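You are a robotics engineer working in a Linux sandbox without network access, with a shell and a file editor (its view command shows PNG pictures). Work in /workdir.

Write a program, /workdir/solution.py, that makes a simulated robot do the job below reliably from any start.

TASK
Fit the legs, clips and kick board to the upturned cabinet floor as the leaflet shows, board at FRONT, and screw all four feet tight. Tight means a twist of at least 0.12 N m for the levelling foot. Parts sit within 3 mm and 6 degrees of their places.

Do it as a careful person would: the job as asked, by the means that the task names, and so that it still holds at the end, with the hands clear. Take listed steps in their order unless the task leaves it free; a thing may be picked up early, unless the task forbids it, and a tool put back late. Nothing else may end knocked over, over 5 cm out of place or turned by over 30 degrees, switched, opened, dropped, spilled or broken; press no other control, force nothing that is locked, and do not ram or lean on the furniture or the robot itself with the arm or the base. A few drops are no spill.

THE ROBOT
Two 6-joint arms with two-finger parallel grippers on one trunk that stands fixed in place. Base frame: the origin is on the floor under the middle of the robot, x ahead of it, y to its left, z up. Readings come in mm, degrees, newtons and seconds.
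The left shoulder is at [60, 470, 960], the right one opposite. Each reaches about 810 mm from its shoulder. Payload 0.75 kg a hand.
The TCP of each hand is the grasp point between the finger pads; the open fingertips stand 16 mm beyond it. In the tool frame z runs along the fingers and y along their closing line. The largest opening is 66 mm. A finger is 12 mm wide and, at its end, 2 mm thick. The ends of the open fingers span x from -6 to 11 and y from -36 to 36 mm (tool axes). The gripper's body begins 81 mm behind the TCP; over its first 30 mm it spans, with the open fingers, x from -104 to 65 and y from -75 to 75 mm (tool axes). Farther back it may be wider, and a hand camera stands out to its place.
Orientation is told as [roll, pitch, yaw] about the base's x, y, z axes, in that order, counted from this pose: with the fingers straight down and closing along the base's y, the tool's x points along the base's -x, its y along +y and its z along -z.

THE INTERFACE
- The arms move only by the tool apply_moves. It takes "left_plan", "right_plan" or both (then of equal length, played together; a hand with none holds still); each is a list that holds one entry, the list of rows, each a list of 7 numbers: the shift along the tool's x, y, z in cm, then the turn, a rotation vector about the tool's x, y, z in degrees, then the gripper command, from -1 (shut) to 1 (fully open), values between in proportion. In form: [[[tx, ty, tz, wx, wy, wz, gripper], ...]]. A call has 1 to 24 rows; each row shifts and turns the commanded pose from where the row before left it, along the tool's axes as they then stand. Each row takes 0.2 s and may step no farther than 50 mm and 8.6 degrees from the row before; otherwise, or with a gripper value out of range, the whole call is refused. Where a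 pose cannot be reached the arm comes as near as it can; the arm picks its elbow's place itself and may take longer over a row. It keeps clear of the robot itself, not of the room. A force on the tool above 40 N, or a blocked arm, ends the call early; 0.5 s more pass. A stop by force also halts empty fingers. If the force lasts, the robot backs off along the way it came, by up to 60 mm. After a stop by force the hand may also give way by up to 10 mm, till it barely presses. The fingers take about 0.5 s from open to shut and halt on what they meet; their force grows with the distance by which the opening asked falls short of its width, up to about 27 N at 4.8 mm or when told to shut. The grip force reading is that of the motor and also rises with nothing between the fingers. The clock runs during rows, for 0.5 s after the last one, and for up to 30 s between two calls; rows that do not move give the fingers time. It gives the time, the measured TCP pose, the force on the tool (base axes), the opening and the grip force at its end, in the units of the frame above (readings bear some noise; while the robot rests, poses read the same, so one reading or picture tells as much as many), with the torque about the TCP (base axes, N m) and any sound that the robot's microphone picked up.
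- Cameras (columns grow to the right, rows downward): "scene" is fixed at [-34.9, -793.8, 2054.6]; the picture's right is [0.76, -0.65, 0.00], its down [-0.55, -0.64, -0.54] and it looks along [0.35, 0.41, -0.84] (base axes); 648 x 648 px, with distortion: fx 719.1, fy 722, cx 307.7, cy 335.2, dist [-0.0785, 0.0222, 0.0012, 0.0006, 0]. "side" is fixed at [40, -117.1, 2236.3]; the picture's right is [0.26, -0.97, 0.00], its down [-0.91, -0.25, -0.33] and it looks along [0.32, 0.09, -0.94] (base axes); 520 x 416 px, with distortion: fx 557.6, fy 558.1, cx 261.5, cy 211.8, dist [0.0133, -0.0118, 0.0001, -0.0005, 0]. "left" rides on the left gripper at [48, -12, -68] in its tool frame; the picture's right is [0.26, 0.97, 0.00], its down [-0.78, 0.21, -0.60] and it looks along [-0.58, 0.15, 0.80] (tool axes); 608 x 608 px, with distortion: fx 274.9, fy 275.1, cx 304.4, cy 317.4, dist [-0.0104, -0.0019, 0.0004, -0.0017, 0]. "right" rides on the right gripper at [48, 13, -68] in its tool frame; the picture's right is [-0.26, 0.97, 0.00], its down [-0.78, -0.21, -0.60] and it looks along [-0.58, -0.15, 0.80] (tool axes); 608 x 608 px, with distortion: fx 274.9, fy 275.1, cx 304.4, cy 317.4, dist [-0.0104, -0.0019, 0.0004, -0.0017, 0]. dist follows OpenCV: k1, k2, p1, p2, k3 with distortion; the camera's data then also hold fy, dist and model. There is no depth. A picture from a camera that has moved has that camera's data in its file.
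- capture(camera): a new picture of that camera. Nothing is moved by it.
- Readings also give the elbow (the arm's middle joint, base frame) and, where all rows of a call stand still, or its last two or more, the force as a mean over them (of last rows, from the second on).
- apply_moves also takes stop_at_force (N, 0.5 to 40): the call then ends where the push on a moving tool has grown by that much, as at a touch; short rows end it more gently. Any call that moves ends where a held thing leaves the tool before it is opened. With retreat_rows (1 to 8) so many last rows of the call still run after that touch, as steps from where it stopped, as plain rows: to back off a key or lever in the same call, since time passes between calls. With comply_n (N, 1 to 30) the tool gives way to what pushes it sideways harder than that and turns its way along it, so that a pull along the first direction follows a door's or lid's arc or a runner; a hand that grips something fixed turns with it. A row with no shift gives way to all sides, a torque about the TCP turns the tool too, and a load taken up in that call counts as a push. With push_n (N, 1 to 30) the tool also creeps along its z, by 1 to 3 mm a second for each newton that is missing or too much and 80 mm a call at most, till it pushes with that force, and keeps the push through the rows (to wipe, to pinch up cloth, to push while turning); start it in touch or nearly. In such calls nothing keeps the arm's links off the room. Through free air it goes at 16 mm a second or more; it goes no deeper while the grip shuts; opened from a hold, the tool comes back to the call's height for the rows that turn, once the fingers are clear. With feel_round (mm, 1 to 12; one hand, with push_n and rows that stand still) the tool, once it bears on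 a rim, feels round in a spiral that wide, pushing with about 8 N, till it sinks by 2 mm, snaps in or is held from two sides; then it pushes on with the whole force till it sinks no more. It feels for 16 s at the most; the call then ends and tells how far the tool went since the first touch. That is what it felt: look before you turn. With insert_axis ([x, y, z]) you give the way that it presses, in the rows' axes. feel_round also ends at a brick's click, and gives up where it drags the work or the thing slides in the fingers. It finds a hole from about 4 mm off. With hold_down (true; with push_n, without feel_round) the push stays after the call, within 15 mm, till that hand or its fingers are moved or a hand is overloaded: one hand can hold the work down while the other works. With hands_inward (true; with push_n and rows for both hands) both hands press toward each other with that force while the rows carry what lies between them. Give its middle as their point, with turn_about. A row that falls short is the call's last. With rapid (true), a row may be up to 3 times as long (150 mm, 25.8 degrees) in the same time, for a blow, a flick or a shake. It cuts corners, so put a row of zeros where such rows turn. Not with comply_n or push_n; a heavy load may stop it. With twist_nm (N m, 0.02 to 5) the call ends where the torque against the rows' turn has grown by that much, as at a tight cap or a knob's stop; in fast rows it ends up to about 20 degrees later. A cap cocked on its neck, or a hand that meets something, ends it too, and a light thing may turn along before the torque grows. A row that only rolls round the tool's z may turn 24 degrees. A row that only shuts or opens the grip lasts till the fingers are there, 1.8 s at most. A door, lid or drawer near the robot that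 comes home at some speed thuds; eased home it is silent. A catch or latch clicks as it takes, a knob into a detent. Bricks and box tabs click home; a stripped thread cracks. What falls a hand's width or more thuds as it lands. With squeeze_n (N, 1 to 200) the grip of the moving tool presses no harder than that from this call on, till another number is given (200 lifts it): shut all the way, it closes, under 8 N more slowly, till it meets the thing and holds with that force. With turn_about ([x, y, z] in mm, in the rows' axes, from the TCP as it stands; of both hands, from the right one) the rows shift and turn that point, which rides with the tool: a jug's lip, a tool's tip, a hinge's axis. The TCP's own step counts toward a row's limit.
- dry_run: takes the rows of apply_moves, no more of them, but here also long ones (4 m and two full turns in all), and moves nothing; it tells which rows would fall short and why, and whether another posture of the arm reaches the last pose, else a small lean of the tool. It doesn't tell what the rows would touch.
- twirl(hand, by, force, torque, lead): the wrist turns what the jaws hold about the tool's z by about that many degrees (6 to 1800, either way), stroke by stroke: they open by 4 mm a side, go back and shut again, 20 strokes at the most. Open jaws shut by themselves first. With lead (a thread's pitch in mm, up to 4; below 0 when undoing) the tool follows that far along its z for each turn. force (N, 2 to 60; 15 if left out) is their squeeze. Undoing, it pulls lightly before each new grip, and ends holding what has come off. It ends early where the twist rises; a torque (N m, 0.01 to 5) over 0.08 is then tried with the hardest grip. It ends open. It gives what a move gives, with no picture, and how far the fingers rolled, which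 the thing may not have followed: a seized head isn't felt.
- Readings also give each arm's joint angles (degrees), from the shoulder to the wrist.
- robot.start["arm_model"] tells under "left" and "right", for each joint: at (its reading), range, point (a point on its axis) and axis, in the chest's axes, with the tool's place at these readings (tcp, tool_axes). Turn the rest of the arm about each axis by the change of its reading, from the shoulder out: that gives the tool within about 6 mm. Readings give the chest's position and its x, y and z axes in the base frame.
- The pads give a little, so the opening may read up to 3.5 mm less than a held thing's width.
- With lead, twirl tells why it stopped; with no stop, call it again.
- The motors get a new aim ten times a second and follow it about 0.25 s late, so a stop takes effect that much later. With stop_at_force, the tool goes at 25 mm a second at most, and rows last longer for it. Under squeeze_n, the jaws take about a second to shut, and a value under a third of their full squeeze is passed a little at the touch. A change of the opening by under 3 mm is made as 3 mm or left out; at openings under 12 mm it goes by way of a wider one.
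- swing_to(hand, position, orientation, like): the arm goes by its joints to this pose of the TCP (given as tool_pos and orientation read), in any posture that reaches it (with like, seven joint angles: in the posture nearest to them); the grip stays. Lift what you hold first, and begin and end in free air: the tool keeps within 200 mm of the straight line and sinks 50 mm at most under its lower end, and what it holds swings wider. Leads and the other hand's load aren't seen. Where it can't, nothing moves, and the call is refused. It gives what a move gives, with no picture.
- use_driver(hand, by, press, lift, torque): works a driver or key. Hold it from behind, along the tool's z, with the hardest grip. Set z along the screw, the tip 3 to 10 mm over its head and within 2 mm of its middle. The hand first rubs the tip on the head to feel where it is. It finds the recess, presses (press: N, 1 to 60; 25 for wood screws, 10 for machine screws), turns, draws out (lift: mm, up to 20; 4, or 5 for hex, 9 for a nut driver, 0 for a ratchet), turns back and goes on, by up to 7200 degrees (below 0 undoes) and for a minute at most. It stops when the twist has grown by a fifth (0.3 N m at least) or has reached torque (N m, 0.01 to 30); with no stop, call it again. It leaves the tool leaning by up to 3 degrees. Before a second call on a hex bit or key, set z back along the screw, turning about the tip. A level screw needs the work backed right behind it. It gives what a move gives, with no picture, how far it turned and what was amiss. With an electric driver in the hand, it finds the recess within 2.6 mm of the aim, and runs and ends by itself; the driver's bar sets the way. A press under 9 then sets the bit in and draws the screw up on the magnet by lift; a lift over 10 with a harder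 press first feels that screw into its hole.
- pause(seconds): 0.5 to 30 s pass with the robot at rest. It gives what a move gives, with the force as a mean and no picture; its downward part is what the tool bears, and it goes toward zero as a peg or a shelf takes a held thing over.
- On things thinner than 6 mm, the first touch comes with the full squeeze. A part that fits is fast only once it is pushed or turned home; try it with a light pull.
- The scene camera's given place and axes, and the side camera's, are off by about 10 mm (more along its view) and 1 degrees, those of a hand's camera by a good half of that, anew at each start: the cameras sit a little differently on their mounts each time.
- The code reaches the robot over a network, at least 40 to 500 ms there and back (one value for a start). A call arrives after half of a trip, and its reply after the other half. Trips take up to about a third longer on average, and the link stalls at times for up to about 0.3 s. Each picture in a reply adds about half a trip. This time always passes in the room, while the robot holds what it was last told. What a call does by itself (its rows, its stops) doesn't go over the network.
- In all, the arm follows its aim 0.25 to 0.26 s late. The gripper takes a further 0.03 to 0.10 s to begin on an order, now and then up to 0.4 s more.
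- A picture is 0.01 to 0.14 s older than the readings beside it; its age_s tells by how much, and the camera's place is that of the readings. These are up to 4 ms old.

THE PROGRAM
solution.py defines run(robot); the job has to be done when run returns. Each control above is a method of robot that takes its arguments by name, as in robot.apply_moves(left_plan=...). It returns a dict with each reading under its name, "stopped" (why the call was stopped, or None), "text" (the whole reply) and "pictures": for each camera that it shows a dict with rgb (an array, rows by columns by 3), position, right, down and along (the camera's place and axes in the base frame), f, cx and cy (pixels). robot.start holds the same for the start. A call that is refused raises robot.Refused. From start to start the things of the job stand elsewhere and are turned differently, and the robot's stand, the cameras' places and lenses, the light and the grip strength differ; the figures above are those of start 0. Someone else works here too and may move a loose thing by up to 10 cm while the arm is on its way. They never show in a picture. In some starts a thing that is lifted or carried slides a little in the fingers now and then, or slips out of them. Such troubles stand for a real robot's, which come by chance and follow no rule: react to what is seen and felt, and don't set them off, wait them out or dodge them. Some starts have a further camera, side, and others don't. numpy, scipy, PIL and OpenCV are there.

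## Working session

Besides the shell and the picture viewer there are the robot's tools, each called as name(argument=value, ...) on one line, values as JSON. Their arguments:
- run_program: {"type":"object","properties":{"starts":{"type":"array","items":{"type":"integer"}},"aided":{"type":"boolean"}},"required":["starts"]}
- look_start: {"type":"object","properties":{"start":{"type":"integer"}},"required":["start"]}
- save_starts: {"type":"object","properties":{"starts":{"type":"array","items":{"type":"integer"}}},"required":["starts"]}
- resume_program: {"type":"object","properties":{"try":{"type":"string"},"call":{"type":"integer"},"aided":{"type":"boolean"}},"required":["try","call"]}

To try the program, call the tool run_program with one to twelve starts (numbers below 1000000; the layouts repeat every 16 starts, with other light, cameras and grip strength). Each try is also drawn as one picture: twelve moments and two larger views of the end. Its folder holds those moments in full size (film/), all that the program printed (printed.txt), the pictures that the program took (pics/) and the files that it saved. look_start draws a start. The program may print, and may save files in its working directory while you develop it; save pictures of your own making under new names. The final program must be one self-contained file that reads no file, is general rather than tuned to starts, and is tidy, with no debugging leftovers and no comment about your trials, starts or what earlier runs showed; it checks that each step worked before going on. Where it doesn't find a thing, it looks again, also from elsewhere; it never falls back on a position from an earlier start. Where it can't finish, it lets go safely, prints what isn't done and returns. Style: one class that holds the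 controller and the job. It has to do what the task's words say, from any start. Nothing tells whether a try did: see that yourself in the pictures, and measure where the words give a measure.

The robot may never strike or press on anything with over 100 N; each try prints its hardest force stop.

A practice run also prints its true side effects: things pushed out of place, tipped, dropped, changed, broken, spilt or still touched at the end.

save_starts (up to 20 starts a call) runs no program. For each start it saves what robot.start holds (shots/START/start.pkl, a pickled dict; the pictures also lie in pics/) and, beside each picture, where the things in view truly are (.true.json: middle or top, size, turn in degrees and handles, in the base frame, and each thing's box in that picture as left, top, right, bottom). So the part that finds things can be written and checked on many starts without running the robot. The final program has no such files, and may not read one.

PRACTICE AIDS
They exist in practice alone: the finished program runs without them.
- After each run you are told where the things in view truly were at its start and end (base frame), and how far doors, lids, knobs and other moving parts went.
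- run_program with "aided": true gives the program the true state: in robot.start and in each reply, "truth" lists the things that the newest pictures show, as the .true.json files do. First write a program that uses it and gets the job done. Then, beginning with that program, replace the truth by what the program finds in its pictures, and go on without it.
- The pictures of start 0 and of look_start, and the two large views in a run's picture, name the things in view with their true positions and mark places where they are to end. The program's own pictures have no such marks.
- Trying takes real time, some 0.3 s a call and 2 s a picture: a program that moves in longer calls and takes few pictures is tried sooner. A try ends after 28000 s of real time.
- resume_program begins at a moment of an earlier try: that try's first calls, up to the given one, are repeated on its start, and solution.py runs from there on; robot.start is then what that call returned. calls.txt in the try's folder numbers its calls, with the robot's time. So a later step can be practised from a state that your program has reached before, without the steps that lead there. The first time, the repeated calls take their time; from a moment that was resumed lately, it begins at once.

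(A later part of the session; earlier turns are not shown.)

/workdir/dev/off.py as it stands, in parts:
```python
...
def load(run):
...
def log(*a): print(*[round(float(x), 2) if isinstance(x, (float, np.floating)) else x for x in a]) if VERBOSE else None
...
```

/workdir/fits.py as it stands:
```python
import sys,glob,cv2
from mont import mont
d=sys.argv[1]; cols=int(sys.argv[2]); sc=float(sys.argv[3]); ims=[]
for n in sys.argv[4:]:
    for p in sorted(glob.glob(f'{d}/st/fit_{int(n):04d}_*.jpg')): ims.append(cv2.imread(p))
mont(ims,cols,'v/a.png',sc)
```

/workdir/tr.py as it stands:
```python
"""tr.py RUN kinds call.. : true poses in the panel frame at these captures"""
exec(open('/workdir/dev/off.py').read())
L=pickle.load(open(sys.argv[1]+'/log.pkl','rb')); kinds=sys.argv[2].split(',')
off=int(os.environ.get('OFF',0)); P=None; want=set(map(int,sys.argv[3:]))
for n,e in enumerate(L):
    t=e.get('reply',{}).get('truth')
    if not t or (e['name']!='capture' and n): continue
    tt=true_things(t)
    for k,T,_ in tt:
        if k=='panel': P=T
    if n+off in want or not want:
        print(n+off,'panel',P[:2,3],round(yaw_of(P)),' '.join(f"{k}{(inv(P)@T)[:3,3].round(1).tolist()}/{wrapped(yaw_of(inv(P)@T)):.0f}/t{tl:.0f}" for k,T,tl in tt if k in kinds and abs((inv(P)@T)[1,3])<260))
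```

```bash
cd /workdir && cat src/80_handling*
```

```text
    # ------------------------------------------------------------ finding the parts

    def park(self, arm):
        if not arm.parked:
            self.travel(arm, hand_pose((260, 450 * arm.outward, 1040), 0, 0))
            arm.parked = True

    def use(self, arm):
        for other in self.arms:
            if other is not arm:
                self.park(other)

    def view_from(self, arm, position, heading, tilt):
        self.use(arm)
        self.travel(arm, hand_pose(np.multiply(position, (1, arm.outward, 1)), heading * arm.outward, tilt),
                    None if arm.held else FULL_OPENING)
        return self.capture(arm)

    def lacking(self):
        return [kind for kind, count in COUNTS.items()
                if sum(thing.fitted or not thing.doubt for thing in self.all_of(kind)) < count]

    def survey(self):
        """Finds where each hand's camera truly sits, and what is on the table."""
        for arm in self.arms:
            self.take_over(arm)
        surveyed = []
        for arm in self.arms:
            self.set_fingers(arm, FULL_OPENING)
            first = self.capture(arm)
            views = [self.view_from(arm, *place) for place in SURVEY]
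            arm.mount, share = calibrate_mount(views + [first], arm.told_mount)
            log('mount', arm.side, untwist(inv(arm.told_mount) @ arm.mount), share)
            for view in views:
                self.study(arm, view, self.lacking() or ['clip'])
                surveyed.append((arm, arm.q, view))
            self.moved_to(arm, self.read_pose(arm.side))
        self.bare[:] = 0
        for arm, q, view in surveyed:
            self.map_table(view, self.true_tool(arm, q) @ arm.mount)

    def search(self, needed):
        """Looks for lacking parts around where one was last missed, and everywhere for a needed one."""
        def remoteness(arm, place):
            return np.linalg.norm(np.multiply(place[0][:2], (1, arm.outward)) + (30, 0) - self.lost_at) + 60 * arm.parked

        places = sorted(((arm, place) for arm in self.arms for place in SEARCH), key=lambda pair: remoteness(*pair))
        fresh, self.sought_at = self.lost_at is not self.sought_at, self.lost_at
        for k, (arm, place) in enumerate(places):
            if not set(self.lacking()) & set(COUNTS if fresh and k < 4 else needed):
                return
            log('search', self.lacking())
            self.study(arm, self.view_from(arm, *place), self.lacking())

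    # ------------------------------------------------------------ handling the parts

    def approach(self, arm, thing, grip):
        """Looks at the thing from above its grip; False if it isn't as the plan took it to be."""
        part, planned = PARTS[thing.kind], self.pose_of(thing)
        self.use(arm)
        self.travel(arm, raised(planned @ grip, part.hover), part.opening)
        self.look(arm, ('leg', 'foot', 'clip'))
        if not (self.knows(thing) and self.seen(thing) and max(thing.share, thing.trust) > 0.56):
            self.forget(thing)
            self.disproved.append(planned)
            raise Setback(f'a {thing.kind} is not where it was')
        change, tool = untwist(inv(planned) @ self.pose_of(thing)), self.pose_of(thing) @ grip
        room = self.room(arm, tool[None], part.opening, self.obstacles(thing)).min()
        log('   approach', change, room)
        return np.linalg.norm(change[:3]) < 12 and np.linalg.norm(change[3:]) < 8 and room > 1.5

    def grasp(self, arm, thing, grip):
        """Takes hold of the thing from above its grip."""
        part, seen = PARTS[thing.kind], self.pose_of(thing)
        self.settle(arm, raised(seen @ grip, part.hover), 2.5, 8, 2)
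        self.sink(arm, raised(seen @ grip, 5))
        self.look(arm)
        if self.missed(thing) or not self.knows(thing):
            raise Setback(f'a {thing.kind} is not between the fingers')
        if thing.kind == 'leg':
            grip = upright((0, 0, 0), yaw_of(inv(self.pose_of(thing)) @ seen)) @ grip
        self.settle(arm, self.pose_of(thing) @ grip, 1.0, 1.5)
        self.set_fingers(arm, 0, squeeze_n=200)
        log('   width', self.width(arm), self.reading[arm.side + '_grasp_force'])
        if not part.widths[0] < self.width(arm) < part.widths[1]:
            self.forget(thing)
            raise Setback(f'the fingers did not close on a {thing.kind}')
        self.reparent(thing, arm)
        self.loosen(thing, (0.4, 2, 0.4, 1, 1, 1), self.pose_of(arm))
        ends = [(0, y, grip[2, 3]) for y in ((-40, 40) if thing.kind == 'board' else [0])]
        self.constrain(thing, lambda T: apply(T, ends)[:, 1], [0.4] * len(ends))
        arm.held, thing.fitted = thing, False

    def lift(self, arm):
        self.rise(arm, 12)
        self.look(arm)

    def tool_at(self, arm, place, height):
        """The tool's pose at which the thing in the hand is this high over a place on the panel."""
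        return raised(self.pose_of(self.panel) @ place, height) @ inv(arm.held.local)

    def carry(self, arm, place, height):
        """Brings the thing in the hand over a place, with a first look from above all that stands there."""
        self.check_reach(arm, self.tool_at(arm, place, 0))
        clear = max(height, 120 - place[2, 3])
        self.travel(arm, self.tool_at(arm, place, clear))
        self.look(arm, at_panel=True)
        if clear > height:
            self.shift(arm, self.tool_at(arm, place, height))
            self.look(arm, at_panel=True)

    def release(self, arm, height=30):
        thing = arm.held
        self.relax(arm)
        self.reparent(thing, self.panel)
        arm.held = None
        self.set_fingers(arm, PARTS[thing.kind].opening)
        self.loosen(thing, (0.7, 0.7, 1, 2, 2, 1.5))
        self.loosen(self.panel, (0.5, 0.5, 0, 0, 0, 0.2))
        self.rise(arm, height)

    def land(self, arm, place, push, slack):
        """Pushes the thing in the hand home and lets go; it may stop short if it sank in the fingers."""
        for force in (push, 2 * push + 3):
            left = self.press(arm, self.tool_at(arm, place, 0), force)
            if left < 2.5:
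                break
        if left > slack:
            raise Setback(f'a {arm.held.kind} does not come down')
        self.loosen(arm.held, (0, 0, max(left, 0), 0, 0, 0))
        self.release(arm)

    def set_down(self, arm, spot):
        """Stands the thing in the hand at a spot that is given on the panel."""
        thing = arm.held
        self.carry(arm, spot, 20)
        self.settle(arm, self.tool_at(arm, spot, 8), 2, 4)
        self.land(arm, spot, 1, 16)
        self.lay(thing, spot)
        if apply(spot, HULLS[thing.kind])[:, 2].min() < PANEL_TOP / 2:
            self.reparent(thing, None)
        self.look(arm)

    def put_aside(self, arm):
        """Stands the thing in the hand at a good spot nearby; if the grip doesn't allow that, lays it down."""
        def remoteness(spot):
            return np.linalg.norm(spot[:3, 3] - here) / 60 + 15 * (not stands(spot))

        here = self.pose_of(arm.held)[:3, 3]
        if self.panel.doubt:
            self.rise(arm, max(0, TABLE_Z + 150 - here[2]))
            self.search(['panel'])
            self.use(arm)
        panel, best = self.pose_of(self.panel), Record(cost=np.inf)
        seats = [(step.kind, panel @ step.place) for step in self.steps]
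        for spot in sorted(self.spots(arm.held), key=remoteness):
            if remoteness(spot) < best.cost and self.is_free(arm.held, spot, seats):
                place, cost = self.best_like(arm, inv(panel) @ spot)
                if cost + remoteness(spot) < best.cost:
                    best = Record(cost=cost + remoteness(spot), place=place)
        if best.cost == np.inf:
            raise Setback(f'there is no room for a {arm.held.kind}')
        self.set_down(arm, best.place)

    def offset(self, step, thing):
        """The step's place, turned as the thing is where that doesn't show, and the thing's twist from it."""
        T, period = inv(self.pose_of(self.panel)) @ self.pose_of(thing), PARTS[step.kind].period
        place = step.place @ upright((0, 0, 0), period * round(yaw_of(T) / period) * (period < 360))
        return place, untwist(inv(place) @ T)

    def threaded(self, step, thing):
        """Whether the thing is past all that it may catch on, if not quite in the step's place."""
        return np.abs(self.offset(step, thing)[1][:3]).max() < 7 and stands(self.pose_of(thing))

    def choose(self, step):
        """The loose part that is easiest to bring to the step's place, with its first carry."""
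        def rank(thing):
            T = self.pose_of(thing)
            here, there = self.family_costs(thing, T), self.family_costs(thing, goal)
            effort = min((here + there).min(), here.min() + min(there.min(), 100) + 2 * DETOUR)
            return gaps(thing.kind, T, goal[None, :3, 3])[0] > 30, stands(T), effort

        goal = self.pose_of(self.panel) @ step.place
        known = sorted(self.all_of(step.kind), key=lambda thing: (not thing.fitted, thing.doubt, -thing.trust))
        loose = [thing for thing in known[:COUNTS[step.kind]] if not (thing.fitted or thing.doubt)]
        for thing in sorted(loose, key=rank):
            plan = self.plan_route(thing, goal, step.tried)
            if plan.cost < np.inf:
                return thing, plan
        raise Setback(f'no {step.kind} can be brought to its place')

    def fetch(self, step):
        """Gets a part into a hand that can put it in; gives that arm and the pose to bring it to."""
        for _ in range(8):
            thing, plan = self.choose(step)
            log('plan', step.name, self.pose_of(thing)[:3, 3], plan.arm.side, plan.cost, 'tilt', np.degrees(np.arccos(-plan.grip[2, 2])), 'z', plan.grip[2, 3], None if plan.spot is None else untwist(inv(self.pose_of(self.panel)) @ plan.spot))
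            place = step.place if plan.spot is None else inv(self.pose_of(self.panel)) @ plan.spot
            if self.approach(plan.arm, thing, plan.grip):
                self.grasp(plan.arm, thing, plan.grip)
                if plan.spot is None and self.threaded(step, thing):
                    return plan.arm, self.offset(step, thing)[0]
                self.lift(plan.arm)
                place, cost = self.best_like(plan.arm, place)
                log('   like', cost)
                if cost == np.inf:
                    self.put_aside(plan.arm)
                elif plan.spot is None:
                    step.tried.append(plan.hold)
                    return plan.arm, place
                else:
                    self.set_down(plan.arm, place)
        raise Setback(f'no {step.kind} came to hand')

    def lower(self, arm, place, top, ahead):
        """Lowers the thing in the hand past a height at which it may catch, that far toward FRONT
        from its place; gives the place, turned as it went in."""
        part = PARTS[arm.held.kind]
        for x, y, turn in (retry for retry in RETRIES if part.wiggle or not retry[2]):
            aim = pose((1.7 * x - ahead, 1.7 * y, 0)) @ place @ upright((0, 0, 0), part.wiggle * turn)
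            self.shift(arm, self.tool_at(arm, aim, top + 7), 10)
            self.look(arm, at_panel=True)
            self.settle(arm, self.tool_at(arm, aim, top + 5), 0.6 + ahead / 4, 2.5, 0.5 if arm.held.kind == 'board' else 1)
            if any(self.press(arm, self.tool_at(arm, aim, top - 8), push) < 4 for push in (1, 6)):
                return place @ upright((0, 0, 0), part.wiggle * turn)
            self.relax(arm)
            self.loosen(self.panel, (0.5, 0.5, 0, 0, 0, 0.2))
            self.loosen(arm.held, (0.3, 0.1, 0.3, 0.3, 1, 0.3), self.pose_of(arm))
            self.loosen(arm.held, (0, 0, 1.5, 0, 0, 0))
        raise Setback(f'a {arm.held.kind} does not go in')

    def in_place(self, step, thing):
        """Whether the thing was last seen in the step's place; if so, it counts as fitted there."""
        if not self.knows(thing) or thing.doubt:
            return False
        if thing.parent is not self.panel:
            self.reparent(thing, self.panel)
        (place, error), (*sideways, upward, angle) = self.offset(step, thing), PARTS[step.kind].limits
        log('   offset', step.name, error, thing.share, thing.points)
        turned = np.linalg.norm(error[3:5] if step.kind in ('leg', 'foot') else error[3:])
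        aside = np.linalg.norm(error[:2] / np.add(sideways, 0.15 * step.failures))
        pinned = step.kind == 'clip' and any(other.thing for other in self.steps if other.kind == 'board')
        thing.fitted = aside < 1 and error[2] < upward and turned < angle + 6 * pinned
        if thing.fitted:
            self.constrain(thing, lambda T: untwist(inv(place) @ T), SEATED[step.kind])
        return thing.fitted

    def inspect(self):
        """Takes a fresh look at the clips and the board, and opens again the steps whose parts are
        out of place; once a foot is on, the clips are held fast by it."""
        footed = any(step.thing for step in self.steps if step.kind == 'foot')
        steps = [step for step in self.steps
                 if step.thing and (step.kind == 'board' or step.kind == 'clip' and not footed)]
        for step in steps:
            step.thing.fitted = False
        for step in self.steps:
            if step.thing and step.kind in DISTURBED:
                self.loosen(step.thing, DISTURBED[step.kind])
        for clip in [step for step in self.steps if step.thing and step.kind == 'clip']:
            things = [clip.thing] + [step.thing for step in steps if step.kind == 'board']
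            plan = self.plan_view(apply(self.pose_of(self.panel) @ clip.place, (-EYE, 0, 14)), things)
            log('inspect', plan.arm.side, plan.cost)
            self.use(plan.arm)
            self.travel(plan.arm, plan.tool, FULL_OPENING)
            self.look(plan.arm, at_panel=True)
        for step in steps:
            if not self.in_place(step, step.thing):
                step.thing, step.done = None, False

    def eyes_off(self):
        """By how much the eyes of both clips lie off their places."""
        return np.mean([apply(step.thing.local, (-EYE, 0, 0)) - apply(step.place, (-EYE, 0, 0))
                        for step in self.steps if step.kind == 'clip'], 0) * (1, 1, 0)

    def put_in(self, step):
        arm, place = self.fetch(step)
        thing, part = arm.held, PARTS[step.kind]
        checkpoint(self, 'held ' + step.name)
        if not self.threaded(step, thing):
            aim = pose(self.eyes_off()) @ place if step.kind == 'board' else place
            self.carry(arm, aim, part.catches[0][0] + 20)
            for catch in part.catches:
                aim = self.lower(arm, aim, *catch)
            place = place if step.kind == 'board' else aim
        elif step.kind == 'board':
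            self.guide(arm, self.tool_at(arm, place, 2))
        if self.miss(arm, self.tool_at(arm, place, 0))[1] > 14:
            self.sink(arm, self.tool_at(arm, place, 8))
        self.land(arm, place, part.push, part.slack)
        if step.kind == 'board':
            step.thing = thing
            self.inspect()
        else:
            self.loosen(thing, (0, 0, 4 if step.kind == 'foot' else 1, 0, 0, 0))
            self.look(arm, at_panel=True)
            step.thing = thing if self.in_place(step, thing) else None
        if step.thing is None:
            raise Setback(f'the {step.name} does not sit right')

    def screw(self, step):
        """Turns a foot down in strokes until it is seen to be down and has stopped the hand twice."""
        foot, plan = step.thing, self.plan_strokes(step.thing)
        if plan.cost == np.inf:
            raise Setback(f'no hand can turn the {step.name}')
        arm, axis = plan.arm, step.place[:2, 3]
        log('strokes', arm.side, plan.cost, plan.first, plan.span, 'tilt', np.degrees(np.arccos(-plan.grip[2, 2])))

        def tool(turned, lead=0.0):
            middle = apply(self.pose_of(self.panel), (*axis, foot.local[2, 3] - lead * turned / 360))
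            return upright(middle, plan.first - turned) @ plan.grip

        def stroke(start, end, pace, lead=0.0):
            return [self.joints_for(arm, tool(angle, lead))
                    for angle in np.linspace(start, end, int(abs(end - start) / pace) + 2)[1:]]

        self.use(arm)
        self.travel(arm, raised(tool(0), 30), FULL_OPENING)
        self.look(arm)
        self.settle(arm, raised(tool(0), 30), 2.5, 8, 2)
        self.sink(arm, raised(tool(0), 3))
        self.look(arm)
        turned, idle, stops = 0, 0, 0
        while turned < 2200 and foot.doubt < 2:
            last = stops or foot.local[2, 3] < FOOT_END + 0.8 + PITCH * plan.span / 360
            self.settle(arm, tool(0), 1.5, 1.8, 3)
            self.set_fingers(arm, 0, 5, squeeze_n=TIGHTENING if last else RUNNING)
            log('   width', self.width(arm), self.reading[arm.side + '_grasp_force'])
            if abs(self.width(arm) - 50) > 5:
                break
            path = stroke(0, min(plan.span, 44) if stops else plan.span, 4 if last else 7, PITCH)
            stopped = 'torque grew' in self.follow(arm, path, push=1.5 if last else 2.5, twist_nm=TIGHT)
            angle = -wrapped(yaw_of(self.pose_of(arm) @ inv(tool(0))))
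            log('   stroke', angle, np.array(self.miss(arm, tool(angle))), self.width(arm), self.reading[arm.side + '_force'], self.reading[arm.side + '_ft_torque'])
            foot.local = raised(foot.local, -np.clip(foot.local[2, 3] - FOOT_END, 0, PITCH * angle / 360))
            self.follow(arm, stroke(angle, 0, 8)[:-1] + self.dip(arm, tool(0), tool(0)), FULL_OPENING)
            self.trim(arm, tool(0))
            self.loosen(foot, (0.1, 0.1, 0.6, 0.7, 0.7, 0), self.pose_of(self.panel) @ pose((*axis, SOCKET_TOP)))
            self.constrain(foot, lambda T: (*(T[:2, 3] - axis), *T[2, :2]), (2, 2, 0.04, 0.04))
            self.loosen(self.panel, (0.4, 0.4, 0, 0, 0, 0.3))
            self.look(arm)
            down = foot.local[2, 3] < FOOT_END + 1.2
            turned, idle, stops = turned + max(angle, 50), (idle + angle) * down, (stops + stopped) * down
            log('   foot', turned, foot.local[:3, 3], lean_of(foot.local), foot.share, stops, idle)
            if down and (stops > 1 or idle > 540) and np.linalg.norm(foot.local[:2, 3] - axis) < 4:
                self.rise(arm, 30)
                return
        raise Setback(f'the {step.name} does not come tight')

    # ------------------------------------------------------------ the job

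    def free(self, arm):
        """Empties a hand after a setback and lifts it clear; a part that is nearly in its place stays there."""
        if arm.held and any(self.threaded(step, arm.held) for step in self.steps if step.kind == arm.held.kind):
            self.release(arm)
        elif arm.held:
            self.put_aside(arm)
        elif not arm.parked:
            self.set_fingers(arm, max(arm.opening, min(self.width(arm) + 20, FULL_OPENING)))
            self.rise(arm, max(0, TABLE_Z + 150 - self.pose_of(arm)[2, 3]))

    def let_down(self, arm):
        """Lowers what is still in the hand until it bears on something, and lets go."""
        if arm.held:
            lowest = apply(self.pose_of(arm.held), HULLS[arm.held.kind])[:, 2].min()
            with suppress(Setback):
                self.sink(arm, raised(self.pose_of(arm), TABLE_Z - lowest))
            self.release(arm)

    def clear_board(self):
        """Takes the board out of its place, where it would be in the way of the parts below it."""
        step = next(step for step in self.steps if step.kind == 'board')
        for board in self.all_of('board'):
            if np.linalg.norm(self.offset(step, board)[1][:2]) < 20:
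                step.thing, step.done, board.fitted = None, False, False
                plan = self.plan_route(board, self.pose_of(board))
                if plan.cost == np.inf or not self.approach(plan.arm, board, plan.grip):
                    raise Setback('the board cannot be taken out')
                self.grasp(plan.arm, board, plan.grip)
                self.lift(plan.arm)
                self.put_aside(plan.arm)
                self.inspect()

    def do(self, step):
        for arm in self.arms if step.failures else ():
            self.free(arm)
        self.search(('panel', step.kind) if step.failures else ['panel'])
        if not self.all_of('panel'):
            raise Setback('the panel is not found')
        if step.kind == 'clip':
            self.clear_board()
        if step.thing is None or not step.thing.fitted:
            self.put_in(step)
            checkpoint(self, step.name)
        if step.kind == 'foot':
            self.screw(step)
            checkpoint(self, 'tight ' + step.name)
        step.done = True
        if all(other.done for other in self.steps):
            self.inspect()

    def assemble(self):
        if not self.things:
            self.survey()
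            self.search(COUNTS)
            checkpoint(self, 'surveyed')
        while not all(step.done for step in self.steps):
            step = next(step for step in self.steps if not step.done)
            try:
                self.do(step)
            except Setback as setback:
                step.failures += 1
                log('SETBACK', setback)
                if step.failures > 5:
                    raise

    def work(self):
        """Does the job; however that ends, the hands are left empty and clear."""
        try:
            self.assemble()
        except (Setback, self.robot.Refused) as reason:
            print(f'Gave up: {reason}.')
            for arm in self.arms:
                for action in (self.free, self.let_down):
                    with suppress(Setback, self.robot.Refused):
                        action(arm)
        for arm in self.arms:
            with suppress(Setback, self.robot.Refused):
                self.park(arm)
        undone = [step.name for step in self.steps if not step.done]
        print(f'Not done: {", ".join(undone)}.' if undone else 'All parts are in place and all feet are tight.')


def run(robot):
    Fitter(robot).work()
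```

```bash
cd /workdir && W=170 ./seg.sh runs/025_start66 55 100 | head -90; cat seg.sh why.sh
```

```text
[55]   look 55 left 4.7s le6:0.98/86 fo8:0.87/112 fo9:0.99/104 fo10:1.00/71 fo11:0.91/99 pa12:0.98/373
[55]    approach [ 0.05 -0.08  0.01 -0.02  0.03  0.01] 27.39
[59]   look 59 left 1.6s le6:0.82/114 fo8:1.00/64 fo10:0.88/86 pa12:0.94/142
[61]    width 30.1 25.6
[63]   look 63 left 2.5s le6H:0.79/94 pa12:0.99/145
[63]        in hand [  31.84    0.14   35.5  -132.86  -75.77   48.74]
[63]    like 0.76
[63] CHECKPOINT held_rear_left_leg call 63 time 218.8
[65]   look 65 left 6.9s le6H:0.10/90? fo9:0.94/83 fo11:0.88/84 pa12:0.79/222
[65]        in hand [  31.84    0.14   35.51 -132.86  -75.78   48.73]
[67]   look 67 left 5.3s le6H:0.12/90?? fo9:0.73/48 fo11:0.80/46 pa12:0.70/177
[67]        in hand [  31.84    0.14   35.51 -132.86  -75.78   48.73]
[69]   look 69 left 4.1s le6H:0.11/90??? fo9:0.76/45 fo11:0.76/46 pa12:0.71/164
[69]        in hand [  31.84    0.14   35.51 -132.86  -75.78   48.73]
[77] SETBACK the hand is held up
[79]   look 79 left 6.5s le6H:0.09/90???? fo8:0.98/55 fo9:0.88/107 fo10:0.76/45 fo11:0.92/88 pa12:0.82/343
[79]        in hand [  31.84    0.14   35.51 -132.86  -75.78   48.73]
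[81]   look 81 left 6.6s le6H:0.15/78????? fo8:0.89/38 fo9:0.89/74 fo10:0.85/26 fo11:0.86/22 pa12:0.83/243
[81]        in hand [  31.84    0.14   35.51 -132.86  -75.78   48.73]
[89] SETBACK the hand is held up
[91]   look 91 left 3.7s le6H:0.55/74 fo8:0.79/71 fo9:0.96/110 fo10:0.72/58 fo11:0.90/89 pa12:0.85/340
[91]        in hand [  58.56    0.32   66.62 -133.55  -76.36   47.59]
[93]   look 93 left 2.4s le6H:0.68/79 fo8:0.91/47 fo9:0.85/82 fo10:0.94/33 pa12:0.95/281
[93]        in hand [  59.48    0.17   65.43 -133.43  -76.38   47.64]
[96]    pressed [ 0.53 -0.94  0.1 ] [0.9, -0.7, 7.8]
[100]   look 100 left 1.5s le6:0.96/82 fo8:0.88/43 fo9:0.92/61 fo10:0.77/35 pa12:0.96/259
[100] plan rear left leg [582.03  51.53 767.98] left 1.56 tilt 35.0 z 48.72 None
#!/bin/bash
# seg.sh RUNDIR from to [exclude regex]
awk -F'[][]' -v a=$2 -v b=$3 '$2>=a && $2<=b' $1/debug.txt | grep -vE "${4:-settle|seed|again}" | cut -c1-${W:-160}
#!/bin/bash
# why.sh RUNDIR... : setbacks, searches and stops
for d in "$@"; do echo "== $d $(tail -1 $d/printed.txt | cut -c1-100)"; grep -E 'SETBACK|!!|Traceback|Error|search' $d/debug.txt | cut -c1-140 | awk '{k=$0; sub(/^\[[0-9]+\] /,"",k); if(k==p){n++} else {if(n) print "   ...x" n+1; n=0; print}; p=k} END{if(n) print "   ...x" n+1}'; done
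```

```bash
cd /workdir && W=170 ./seg.sh runs/025_start80 280 345 'seed|again' | head -90; cat dev/wrap.py dev/kick.py dev/rec.py
```

```text
[281]   look 281 left 0.7s pa0:1.00/125 bo2H:0.95/73
[281]        in hand [ -10.75   -1.52   77.22 -121.89  121.26   -9.38]
[281]    settle [ 0.56 14.91  0.17] [0. 0. 0. 0. 0. 0.]
[282]    settle [ 0.81 -0.42  0.14] [0. 0. 0. 0. 0. 0.]
[283]    pressed [ 1.93 -0.81  0.21] [1.9, -3.1, 2.6]
[287]   look 287 left 0.8s pa0:0.97/116 bo2:0.80/107 re3:0.98/102
[287] plan front board [375.37  41.01 749.99] right 1.77 tilt 15.0 z 78.78 None
[290]   look 290 right 1.5s pa0:0.98/214 bo2:0.89/62 re3:0.94/86
[290]    approach [-0.12  0.28 -0.03  0.01 -0.03 -0.13] 40.0
[290]    settle [ 2.36 -0.17  0.54] [0. 0. 0. 0. 0. 0.]
[293]   look 293 right 0.6s pa0:0.99/87 bo2:0.91/44 re3:0.97/59
[293]    settle [0.85 2.58 0.26] [0. 0. 0. 0. 0. 0.]
[294]    settle [ 2.44 -3.68  0.45] [0. 0. 0. 0. 0. 0.]
[295]    settle [ 0.81 -2.17  0.26] [ 1.12  0.47  1.5   0.2  -0.09  0.03]
[296]    settle [ 1.79 -0.23  0.29] [ 1.48  0.28  2.59  0.26 -0.17 -0.06]
[297]    settle [1.35 2.68 0.15] [ 2.28  0.67  2.7   0.32 -0.06  0.01]
[298]    settle [ 0.18 -1.81  0.23] [ 1.6   0.71  1.36  0.25 -0.05  0.04]
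[299]    width 15.6 23.0
[301]   look 301 right 1.1s pa0:0.98/101 bo2H:0.84/37
[301]        in hand [  21.93    0.02   74.67  119.97 -119.26  -15.15]
[301]    like 1.25
[301] CHECKPOINT held_front_board call 301 time 824.7
[302] !! stopped: stopped in row 6 (right hand): the held thing left the tool; the commanded pose is now the measured one
[303] SETBACK a board slipped out of the fingers
[305] search ['board']
[307]   look 307 right 2.9s pa0:0.98/445 cl1:0.93/100 re2:0.88/120 cl3:0.95/99 le4:0.98/92 le6:0.76/74 le7:0.84/68 fo8:0.84/75 fo9:0.94/114 fo10:1.00/45
[307] search ['board']
[309]   look 309 right 3.6s pa0:0.90/425 cl1:0.92/103 re2:0.58/19 le4:0.99/89 le5:0.89/80 le7:0.88/68 fo8:0.85/91 fo9:0.96/109 fo11:1.00/43 bo12:0.94/155
[309] plan front board [377.82  42.4  751.22] right 1.85 tilt 20.0 z 79.03 None
[311]   look 311 right 2.1s pa0:0.96/212 re2:0.95/73 cl3:1.00/37 bo12:0.79/58
[311]    approach [-0.21  0.21 -1.16  0.   -0.04  0.04] 40.0
[311]    settle [ 1.52 -0.28  0.4 ] [0. 0. 0. 0. 0. 0.]
[314]   look 314 right 0.7s pa0:0.98/89 re2:0.96/49 bo12:0.84/45
[314]    settle [0.44 3.32 0.21] [0. 0. 0. 0. 0. 0.]
[315]    settle [ 1.   -2.14  0.42] [0. 0. 0. 0. 0. 0.]
[316]    settle [ 0.74 -2.46  0.17] [ 0.22  0.45  1.07  0.13 -0.17 -0.01]
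[317]    settle [1.81 1.6  0.24] [ 0.14  0.81  2.3   0.17 -0.1  -0.05]
[318]    settle [ 0.49 -0.66  0.59] [ 0.92  1.28  1.5   0.22 -0.04 -0.14]
[319]    width 15.6 22.9
[321]   look 321 right 0.6s pa0:0.97/94 bo12H:0.86/37
[321]        in hand [  29.52   -0.09   72.63  116.7  -116.67  -20.16]
[321]    like 1.06
[321] CHECKPOINT held_front_board call 321 time 870.3
[323]   look 323 right 1.9s pa0:0.99/133 le5:0.93/55 bo12H:0.92/37
[323]        in hand [  31.13   -0.13   77.7   116.92 -116.72  -20.07]
[325]   look 325 right 0.5s pa0:0.95/111 le5:0.96/23 bo12H:0.92/37
[325]        in hand [  31.1    -0.24   77.72  116.99 -116.76  -20.12]
[327]   look 327 right 0.9s pa0:0.90/105 le5:0.95/20 bo12H:0.70/37
[327]        in hand [  30.93   -0.04   77.77  117.02 -116.77  -19.85]
[327]    settle [1.25 4.02 0.56] [0. 0. 0. 0. 0. 0.]
[328]    settle [0.51 1.89 0.29] [0. 0. 0. 0. 0. 0.]
[329]    pressed [ 1.23 -4.31  0.34] [-5.6, -6.2, -0.2]
[331]   look 331 right 0.4s pa0:1.00/77 bo12H:0.95/37
[331]        in hand [  30.8     0.13   77.82  117.03 -116.77  -19.64]
[331]    settle [0.54 2.42 0.22] [0. 0. 0. 0. 0. 0.]
[332]    pressed [ 0.2  -1.96  0.2 ] [4.4, 4.8, 6.4]
[333]    pressed [0.87 0.13 0.15] [18.3, 18.0, -2.3]
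[336] inspect right 8.26
[338]   look 338 right 1.6s pa0:0.93/292 cl1:0.91/65 re2:0.81/139 cl3:0.99/71 le4:0.91/23 le6:0.93/57 le7:0.85/71 fo8:0.81/21 bo12:0.91/164
[338] inspect left 9.37
[341]   look 341 left 1.5s pa0:0.97/376 cl1:1.00/60 re2:0.76/152 cl3:0.97/58 le4:0.87/47 le5:0.90/29 le6:0.78/74 le7:0.93/55 fo8:0.89/108 fo9:0.93/40 fo10:1.00/97 fo11:0.
[341]    offset front right clip [ 0.29 -0.49  0.11  0.3  -0.04 -0.75] 1.0 60
[341]    offset front left clip [ 0.04  0.03  0.14 -0.21 -0.02 -1.23] 0.97 58
[341]    offset front board [-0.59 -0.68  0.76  0.01  0.26  0.18] 0.97 135
[341] CHECKPOINT front_board call 341 time 918.2
[341] plan rear left foot [ 595.84 -306.44  750.  ] right 11.94 tilt 20.0 z 36.9 [-165.  -60.    0.    0.    0.    0.]
[344]   look 344 right 2.8s pa0:0.85/33 fo8:0.65/34 fo9:0.96/117 fo10:0.88/74 fo11:0.99/72
[344]    approach [-0.17  0.42  0.01  0.   -0.   -0.01] 13.48
[344]    settle [2.79 0.09 0.42] [0. 0. 0. 0. 0. 0.]
[345]    settle [ 2.24 -1.17  0.36] [0. 0. 0. 0. 0. 0.]

# ---- development: logging, checkpoints, drawings
import gzip
LOG = open('debug.txt', 'w'); R = None
def log(*a):
    print(f'[{R.n}]' if R else '', *[round(float(x), 2) if isinstance(x, (float, np.floating)) else x for x in a], file=LOG, flush=True)
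exec(open('/workdir/dev/draw.py').read())
def state_of(f): return {k: v for k, v in f.__dict__.items() if k != 'robot'}
_study = Fitter.study; _capture = Fitter.capture
def capture(self, arm):
    v = _capture(self, arm); v.n = R.n; return v
def study(self, arm, view, search=()):
    os.makedirs('st', exist_ok=True)
    with gzip.open(f'st/{view.n:04d}.pkl.gz', 'wb', 1) as o: pickle.dump((state_of(self), arm.side, view.read, view.opening, list(search)), o)
    t0 = time.process_time(); _study(self, arm, view, search)
    log('  look', view.n, arm.side, f'{time.process_time() - t0:.1f}s', ' '.join(f'{t.kind[:2]}{i}{"H" if t is arm.held else ""}:{t.share:.2f}/{t.points}{"?" * t.doubt}' for i, t in enumerate(self.things) if t.points or t.doubt))
    if arm.held: log('       in hand', untwist(arm.held.local))
    cv2.imwrite(f'st/fit_{view.n:04d}_0.jpg', drawn(self, arm, view, 1.5, str(view.n))[:800], [1, 88])
Fitter.study = study; Fitter.capture = capture
def checkpoint(f, name):
    name = name.replace(' ', '_')
    pickle.dump((R.n, state_of(f)), open(f'cp_{R.n:04d}_{name}.pkl', 'wb')); log('CHECKPOINT', name, 'call', R.n, 'time', f.reading['time'])
    R.save()
def begin(robot):
    global R
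    R = Recorder(robot)
    if robot.start['time'] > 0.5:
        f = Fitter.__new__(Fitter); R.n, d = pickle.load(open(open('/workdir/resume.txt').read().strip(), 'rb')); f.__dict__.update(d); f.robot = R
        log('resumed', f.reading['time'], robot.start['time'])
    else:
        f = Fitter(R)
    return f
def run(robot):
    f = begin(robot)
    try:
        f.work()
    except Exception:
        log(traceback.format_exc()); print(traceback.format_exc()[-600:])
    finally:
        R.save()
        print('calls', R.n, 'time', f.reading['time'], 'undone', [s.name for s in f.steps if not s.done], 'failures', sum(s.failures for s in f.steps))

# ---- development: the belief about the panel is displaced now and then, as if the panel had been moved
_lift = Fitter.lift; KICKS = {}
def lift(self, arm):
    if not KICKS:
        KICKS['rng'] = np.random.default_rng(int(abs(self.robot.start['left_tool_pos'][0]) * 10)); KICKS['n'] = 0
        KICKS['at'] = {int(KICKS['rng'].integers(1, 6)), int(KICKS['rng'].integers(6, 13))}
    _lift(self, arm); KICKS['n'] += 1; rng = KICKS['rng']
    if KICKS['n'] in KICKS['at']:
        a = rng.uniform(0, 2 * np.pi); d = rng.uniform(25, 90)
        k = upright((d * np.cos(a), 0.6 * d * np.sin(a), 0), rng.uniform(-10, 10)); self.panel.local = self.panel.local @ k
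        log('!! KICK', untwist(k), arm.held.kind)
Fitter.lift = lift


# ======================================================================== development only
import pickle, time, traceback, sys, os
np.set_printoptions(precision=2, suppress=True, linewidth=200)


class Recorder:
    """Passes calls on to the robot and keeps the replies (without pixels)."""
    def __init__(s, robot):
        s.r = robot; s.Refused = robot.Refused; s.start = robot.start; s.n = 0
        s.log = [dict(name='start', args={}, reply=s.strip(robot.start))]
        s.truth = robot.start.get('truth')
    def strip(s, r):
        r = dict(r); r['pictures'] = {c: {k: v for k, v in p.items() if k != 'rgb'} for c, p in r.get('pictures', {}).items()}
        return r
    def __getattr__(s, name):
        def call(**k):
            s.n += 1
            try: r = getattr(s.r, name)(**k)
            except s.Refused as e:
                log('!! refused', name, e); s.log.append(dict(name=name, args=k, refused=str(e))); raise
            s.log.append(dict(name=name, args=k, reply=s.strip(r)))
            if r.get('truth'): s.truth = r['truth']
            if r.get('stopped'): log('!! stopped:', r['stopped'])
            for key in r:
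                if 'reach' in key or 'sound' in key or 'heard' in key: log('!!', key, r[key])
            return r
        return call
    def save(s): pickle.dump(s.log, open('log.pkl', 'wb'))
```

```bash
cd /workdir && python3 fits.py runs/025_start66 3 0.5 63 65 69 79 91 93; python3 tr.py runs/025_start66 leg 63 65 67 69 79 81 91 93 2>&1 | head -40; python3 - <<'E'
import pickle
L=pickle.load(open('runs/025_start66/log.pkl','rb'))
for n in range(60,101):
    r=L[n].get('reply',{})
    if L[n]['name']!='capture': print(n,L[n]['name'],r.get('left_width'),r.get('left_grasp_force'),r.get('left_tool_pos'),r.get('left_force'),r.get('stopped'))
E
```

```text
63 panel [537.  -7.] -5 leg[-67.8, 40.2, 28.0]/61/t0 leg[-31.2, -205.5, 0.0]/15/t0
65 panel [537.  -7.] -5 leg[87.4, 103.0, 79.0]/85/t3 leg[-31.2, -205.5, 0.0]/15/t0
67 panel [537.  -7.] -5 leg[89.4, 102.2, 38.0]/85/t1 leg[-31.2, -205.5, 0.0]/15/t0
69 panel [537.  -7.] -5 leg[92.5, 101.4, 38.0]/85/t4 leg[-31.2, -205.5, 0.0]/15/t0
79 panel [537.  -7.] -5 leg[35.5, 76.4, 79.0]/85/t11 leg[-31.2, -205.5, 0.0]/15/t0
81 panel [537.  -7.] -5 leg[39.7, 73.7, 19.0]/85/t6 leg[-31.2, -205.5, 0.0]/15/t0
91 panel [537.  -7.] -5 leg[27.7, 61.7, 80.0]/86/t1 leg[-31.2, -205.5, 0.0]/15/t0
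93 panel [537.  -7.] -5 leg[29.9, 59.8, 41.0]/86/t2 leg[-31.2, -205.5, 0.0]/15/t0
60 apply_moves 49.9 0.1 [477.5, 38.4, 821.1] [9.2, -7.5, -3.5] None
61 apply_moves 30.1 25.6 [477.7, 39.7, 820.6] [-0.3, -1.3, -0.8] None
62 apply_moves 30.1 25.7 [476.8, 39.8, 830.6] [1.6, -1.4, -1.9] None
64 apply_moves 24.3 25.8 [633.9, 89.5, 924.0] [-7.8, 3.5, -2.8] None
66 apply_moves 24.3 25.7 [639.1, 88.5, 882.5] [8.7, -5.8, 5.6] None
68 apply_moves 24.3 25.4 [642.8, 86.4, 882.4] [-0.2, 0.5, 11.6] None
70 apply_moves 24.3 26.1 [643.0, 86.1, 882.3] [16.9, -10.0, 13.2] None
71 apply_moves 24.3 26.4 [641.8, 87.5, 882.0] [14.8, -9.4, 11.6] None
72 apply_moves 24.3 25.9 [640.3, 89.0, 881.3] [2.4, -1.4, 12.4] None
73 apply_moves 24.3 26.6 [638.2, 90.8, 880.8] [-5.2, 4.1, 10.8] None
74 apply_moves 24.3 26.1 [638.2, 91.7, 880.4] [9.9, -6.4, 16.2] None
75 apply_moves 24.3 26.9 [638.1, 92.5, 879.9] [2.2, -0.7, 12.8] None
76 apply_moves 24.3 25.7 [638.7, 93.0, 879.6] [-4.0, 3.6, 12.9] None
77 apply_moves 24.3 25.9 [639.4, 92.3, 879.4] [6.5, -3.4, 14.5] None
78 apply_moves 24.3 25.8 [577.4, 70.5, 921.8] [8.7, -6.2, 0.9] None
80 apply_moves 24.3 26.1 [584.2, 66.6, 861.1] [5.9, -5.3, 7.8] None
82 apply_moves 24.3 26.1 [586.8, 65.3, 860.2] [10.9, -9.2, 11.2] None
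83 apply_moves 24.3 26.0 [586.4, 65.6, 859.9] [12.7, -9.8, 12.4] None
84 apply_moves 24.3 26.4 [585.3, 66.5, 859.8] [-11.6, 6.9, 10.3] None
85 apply_moves 24.3 26.0 [584.2, 66.9, 859.5] [15.4, -12.5, 13.2] None
86 apply_moves 24.3 26.0 [582.0, 68.8, 859.3] [-7.6, 5.1, 10.6] None
87 apply_moves 24.3 26.5 [582.6, 68.2, 859.0] [12.9, -11.6, 12.9] None
88 apply_moves 24.3 25.6 [582.4, 68.5, 858.8] [8.4, -8.4, 14.3] None
89 apply_moves 24.3 26.2 [582.1, 69.0, 859.0] [-0.2, -2.4, 12.8] None
90 apply_moves 24.3 26.2 [572.6, 51.4, 921.3] [-3.8, 3.5, -2.1] None
92 apply_moves 24.3 26.2 [576.4, 49.2, 882.2] [2.2, -2.3, -1.7] None
94 apply_moves 24.3 25.3 [578.1, 50.7, 865.4] [9.6, -7.7, -0.5] None
95 apply_moves 24.3 26.2 [580.8, 49.4, 869.3] [-10.8, 9.2, -3.4] None
96 apply_moves 24.3 26.3 [580.8, 49.7, 859.3] [0.9, -0.7, 7.8] None
97 apply_moves 24.3 25.9 [581.3, 49.5, 859.8] [8.1, -6.5, -2.3] None
98 apply_moves 50.2 0.1 [581.2, 49.7, 859.7] [5.1, -2.3, -3.1] None
99 apply_moves 50.2 0.1 [580.5, 49.5, 889.1] [4.1, -2.3, -2.3] None
```

View /workdir/v/a.png

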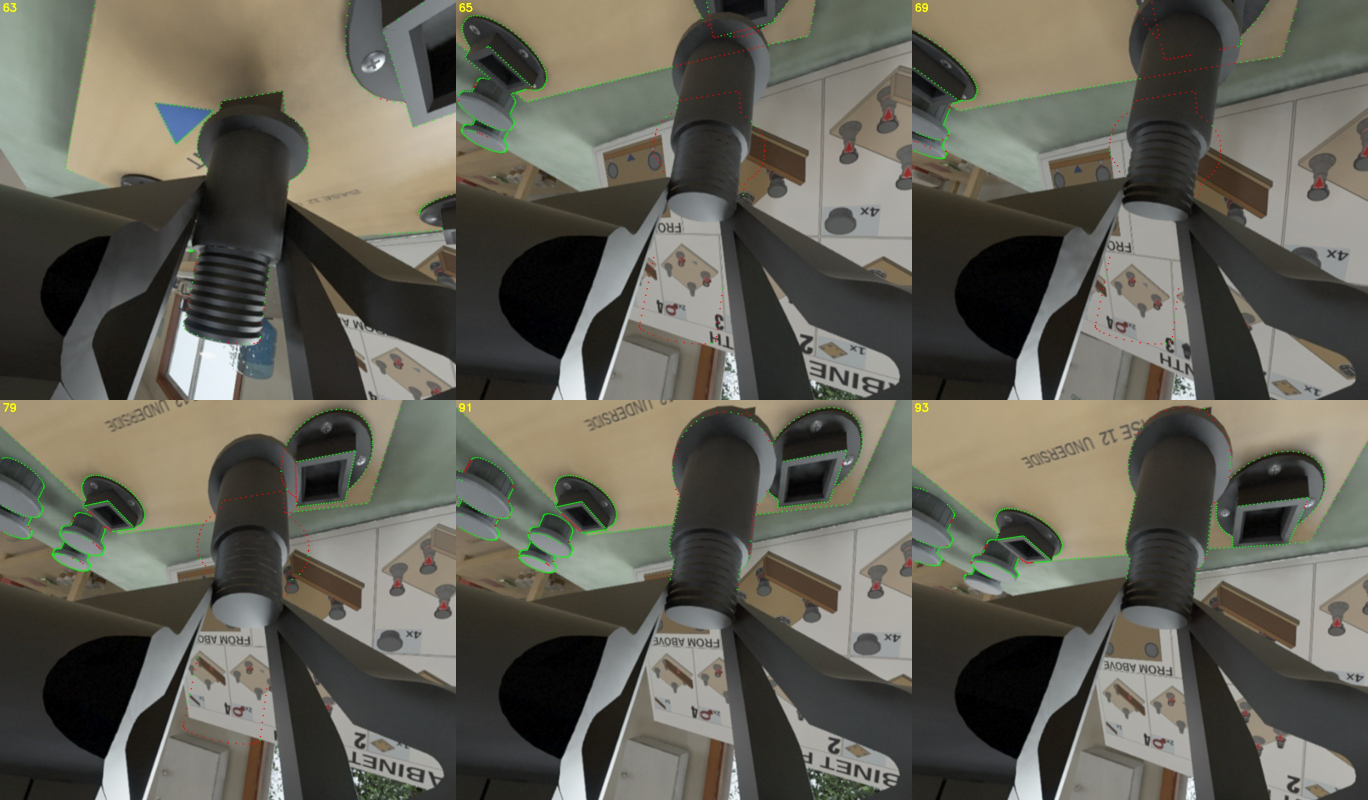

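```bash
cd /workdir && W=190 ./seg.sh runs/025_start76 338 400 'settle|seed|again|in hand' | head -70; cat dev/off.py | head -70
```

```text
[342]    width 50.2 27.4
[344]   look 344 left 1.0s pa0:0.96/25 bo1:0.78/69 fo11H:0.87/78 cl13:0.89/35
[344] !! KICK [ 34.49 -20.75   0.     0.     0.    -4.95] foot
[344]    like inf
[346]   look 346 left 2.7s pa0:0.88/95 bo1:0.02/51? fo11H:0.90/81
[346] SETBACK the panel is not where it was
[348]   look 348 left 1.0s pa0:0.89/94 bo1:0.00/50?? fo11H:0.85/80
[350]   look 350 left 2.5s pa0:0.65/23 bo1:0.04/70??? fo11H:0.74/76
[352]    pressed [0.85 2.27 0.36] [-0.3, -2.0, 9.9]
[356]   look 356 left 3.6s pa0:0.86/36 bo1:0.01/103???? fo11:0.81/89
[356] plan rear left foot [364.92 -98.65 750.28] left 6.7 tilt 50.0 z 36.9 None
[358]   look 358 left 7.8s pa0:0.88/34 bo1:0.00/108????? fo11:0.84/91 cl13:0.56/32
[358]    approach [ 0.09 -0.17  0.02 -0.01 -0.06  0.35] 21.48
[361]   look 361 left 5.6s pa0:0.04/25 bo1:0.17/77?????? fo11:0.82/113 cl13:0.58/31
[366]    width 49.8 27.2
[368]   look 368 left 2.6s pa0:0.97/30 bo1:0.07/71??????? fo11H:0.93/82
[368] SETBACK the panel is not where it was
[370]   look 370 left 9.9s pa0:0.00/59 bo1:0.09/117???????? le5:0.41/46 fo11H:0.82/65 cl13:0.48/33
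[370] SETBACK the panel is not where it was
[372]   look 372 left 5.6s pa0:0.19/54? bo1:0.06/80????????? le5:0.28/47 fo11H:0.87/63
[372] SETBACK the panel is not where it was
[373] search ['panel']
[377]   look 377 right 6.0s pa0:0.12/223? bo1:0.07/217?????????? re2:0.79/97 le5:0.08/73 le6:0.08/51? le7:0.06/127 fo9:0.96/26 fo10:0.85/65
[377] search ['panel']
[379]   look 379 right 5.8s pa0:0.12/292? bo1:0.00/40??????????? cl4:0.02/47? le5:0.13/126 le6:0.06/77?? le7:0.08/119 fo9:0.73/37 fo10:0.91/56
[379] search ['panel']
[382]   look 382 left 11.0s pa0:0.02/94? bo1:0.05/82???????????? re2:0.79/228 cl4:0.02/0? le5:0.19/78 le6:0.06/0?? fo9:0.50/30 fo10:0.70/44 fo11H:0.93/83
[382] search ['panel']
[385]   look 385 right 10.2s bo0:0.06/104???????????? cl3:0.02/0? le4:0.32/135 le5:0.13/60?? le6:0.14/125 le7:0.22/41 fo8:0.00/19 fo9:0.25/60 pa13:0.70/388
[389]   look 389 left 1.9s bo0:1.00/65 cl3:0.02/0? le4:1.00/27 le5:0.13/0?? fo10H:0.89/62 cl12:0.62/26 pa13:0.73/30
[391]   look 391 left 0.8s bo0:0.97/70 cl3:0.02/0? le5:0.13/0?? fo10H:0.86/81 pa13:0.83/30
[394]    pressed [0.63 0.7  0.13] [0.1, -2.6, 6.7]
[398]   look 398 left 2.2s bo0:1.00/78 cl3:0.02/0? le5:0.13/0?? fo10:0.85/101 cl12:0.81/48 pa13:1.00/20
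[398] plan rear left foot [ 355.65 -105.03  750.49] left 3.82 tilt 35.0 z 37.1 None
[400]   look 400 left 3.7s bo0:0.99/87 cl3:0.02/0? le5:0.13/0?? fo10:0.75/80 cl12:0.68/40 pa13:1.00/31
[400]    approach [ 0.14 -0.3   0.03 -0.01 -0.04  0.06] 15.0
"""Offline helpers: load the program and a recorded run."""
import glob, pickle, sys, time, os
import numpy as np, cv2
sys.path.insert(0, '/workdir')
from mont import mont, gam, plot
for f in sorted(glob.glob('/workdir/src/*.py')): pass
exec(compile(''.join(open(f).read() for f in sorted(glob.glob('/workdir/src/*.py'))), 'src', 'exec'))
exec(open('/workdir/dev/draw.py').read())
np.set_printoptions(precision=2, suppress=True, linewidth=200)

def load(run):
    L = pickle.load(open(run + '/log.pkl', 'rb'))
    files = {c: sorted(glob.glob(run + f'/pics/*_{c}.png'), key=lambda f: int(os.path.basename(f).split('_')[0])) for c in ('left', 'right')}
    for n, e in enumerate(L):
        for c, p in e.get('reply', {}).get('pictures', {}).items():
            if c in ('left', 'right'):
                p['file'] = files[c].pop(0); p['rgb'] = cv2.imread(p['file'])[..., ::-1].copy()
    return L

class Fake:
    class Refused(Exception): pass
    def __init__(s, L): s.L = L; s.start = L[0]['reply']; s.n = 0
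    def __getattr__(s, name):
        def call(**k):
            s.n += 1; e = s.L[s.n]; assert e['name'] == name, (s.n, name, e['name'])
            if 'refused' in e: raise s.Refused(e['refused'])
            return e['reply']
        return call

def views_of(f, L):
    out = {a.side: [] for a in f.arms}
    for n, e in enumerate(L):
        if e['name'] == 'capture':
            arm = f.arms[e['args']['camera'] == 'right']; f.robot.n = n - 1
            v = f.capture(arm); v.n = n; out[arm.side].append(v)
        elif 'reply' in e: f.reading = e['reply']
    return out

def start_truth(n):
    import json
    T = {}
    for p in glob.glob(f'/workdir/shots/{n % 16}/pics/*.true.json'):
        for t in json.load(open(p))['things']: T[(t['name'], tuple(t['centre']))] = t
    tt = true_things(T.values()); tt.sort(key=lambda t: ['panel', 'board', 'rest', 'leg', 'foot', 'clip'].index(t[0]))
    return tt

import gzip
def log(*a): print(*[round(float(x), 2) if isinstance(x, (float, np.floating)) else x for x in a]) if VERBOSE else None
VERBOSE = False
def looks(run): return sorted(int(os.path.basename(p)[:4]) for p in glob.glob(run + '/st/*.pkl.gz'))
_cache = {}
def before_look(run, n):
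    """The fitter, arm and view as they were just before look n was studied."""
    if run not in _cache:
        L = pickle.load(open(run + '/log.pkl', 'rb')); first = 0
        m = [l for l in open(run + '/debug.txt') if 'resumed' in l]
        if m: first = int(m[0][1:m[0].index(']')])
        files = {c: sorted(glob.glob(run + f'/pics/*_{c}.png'), key=lambda f: int(os.path.basename(f).split('_')[0])) for c in ('left', 'right')}
        pics = {}
        for k in range(len(L) - 1, 0, -1):
            for c, p in L[k].get('reply', {}).get('pictures', {}).items():
                if c in files: p['file'] = files[c].pop(); pics[k + first] = (p, L[k]['reply'].get('truth'))
        _cache[run] = pics
    p, truth = _cache[run][n]; p = dict(p, rgb=cv2.imread(p['file'])[..., ::-1].copy())
    d, side, read, opening, search = pickle.load(gzip.open(f'{run}/st/{n:04d}.pkl.gz'))
    f = Fitter.__new__(Fitter); f.disproved = []; f.__dict__.update(d); view = read_picture(p); view.read, view.opening, view.n, view.truth, view.search = read, opening, n, truth, search
    return f, f.arms[side == 'right'], view
```

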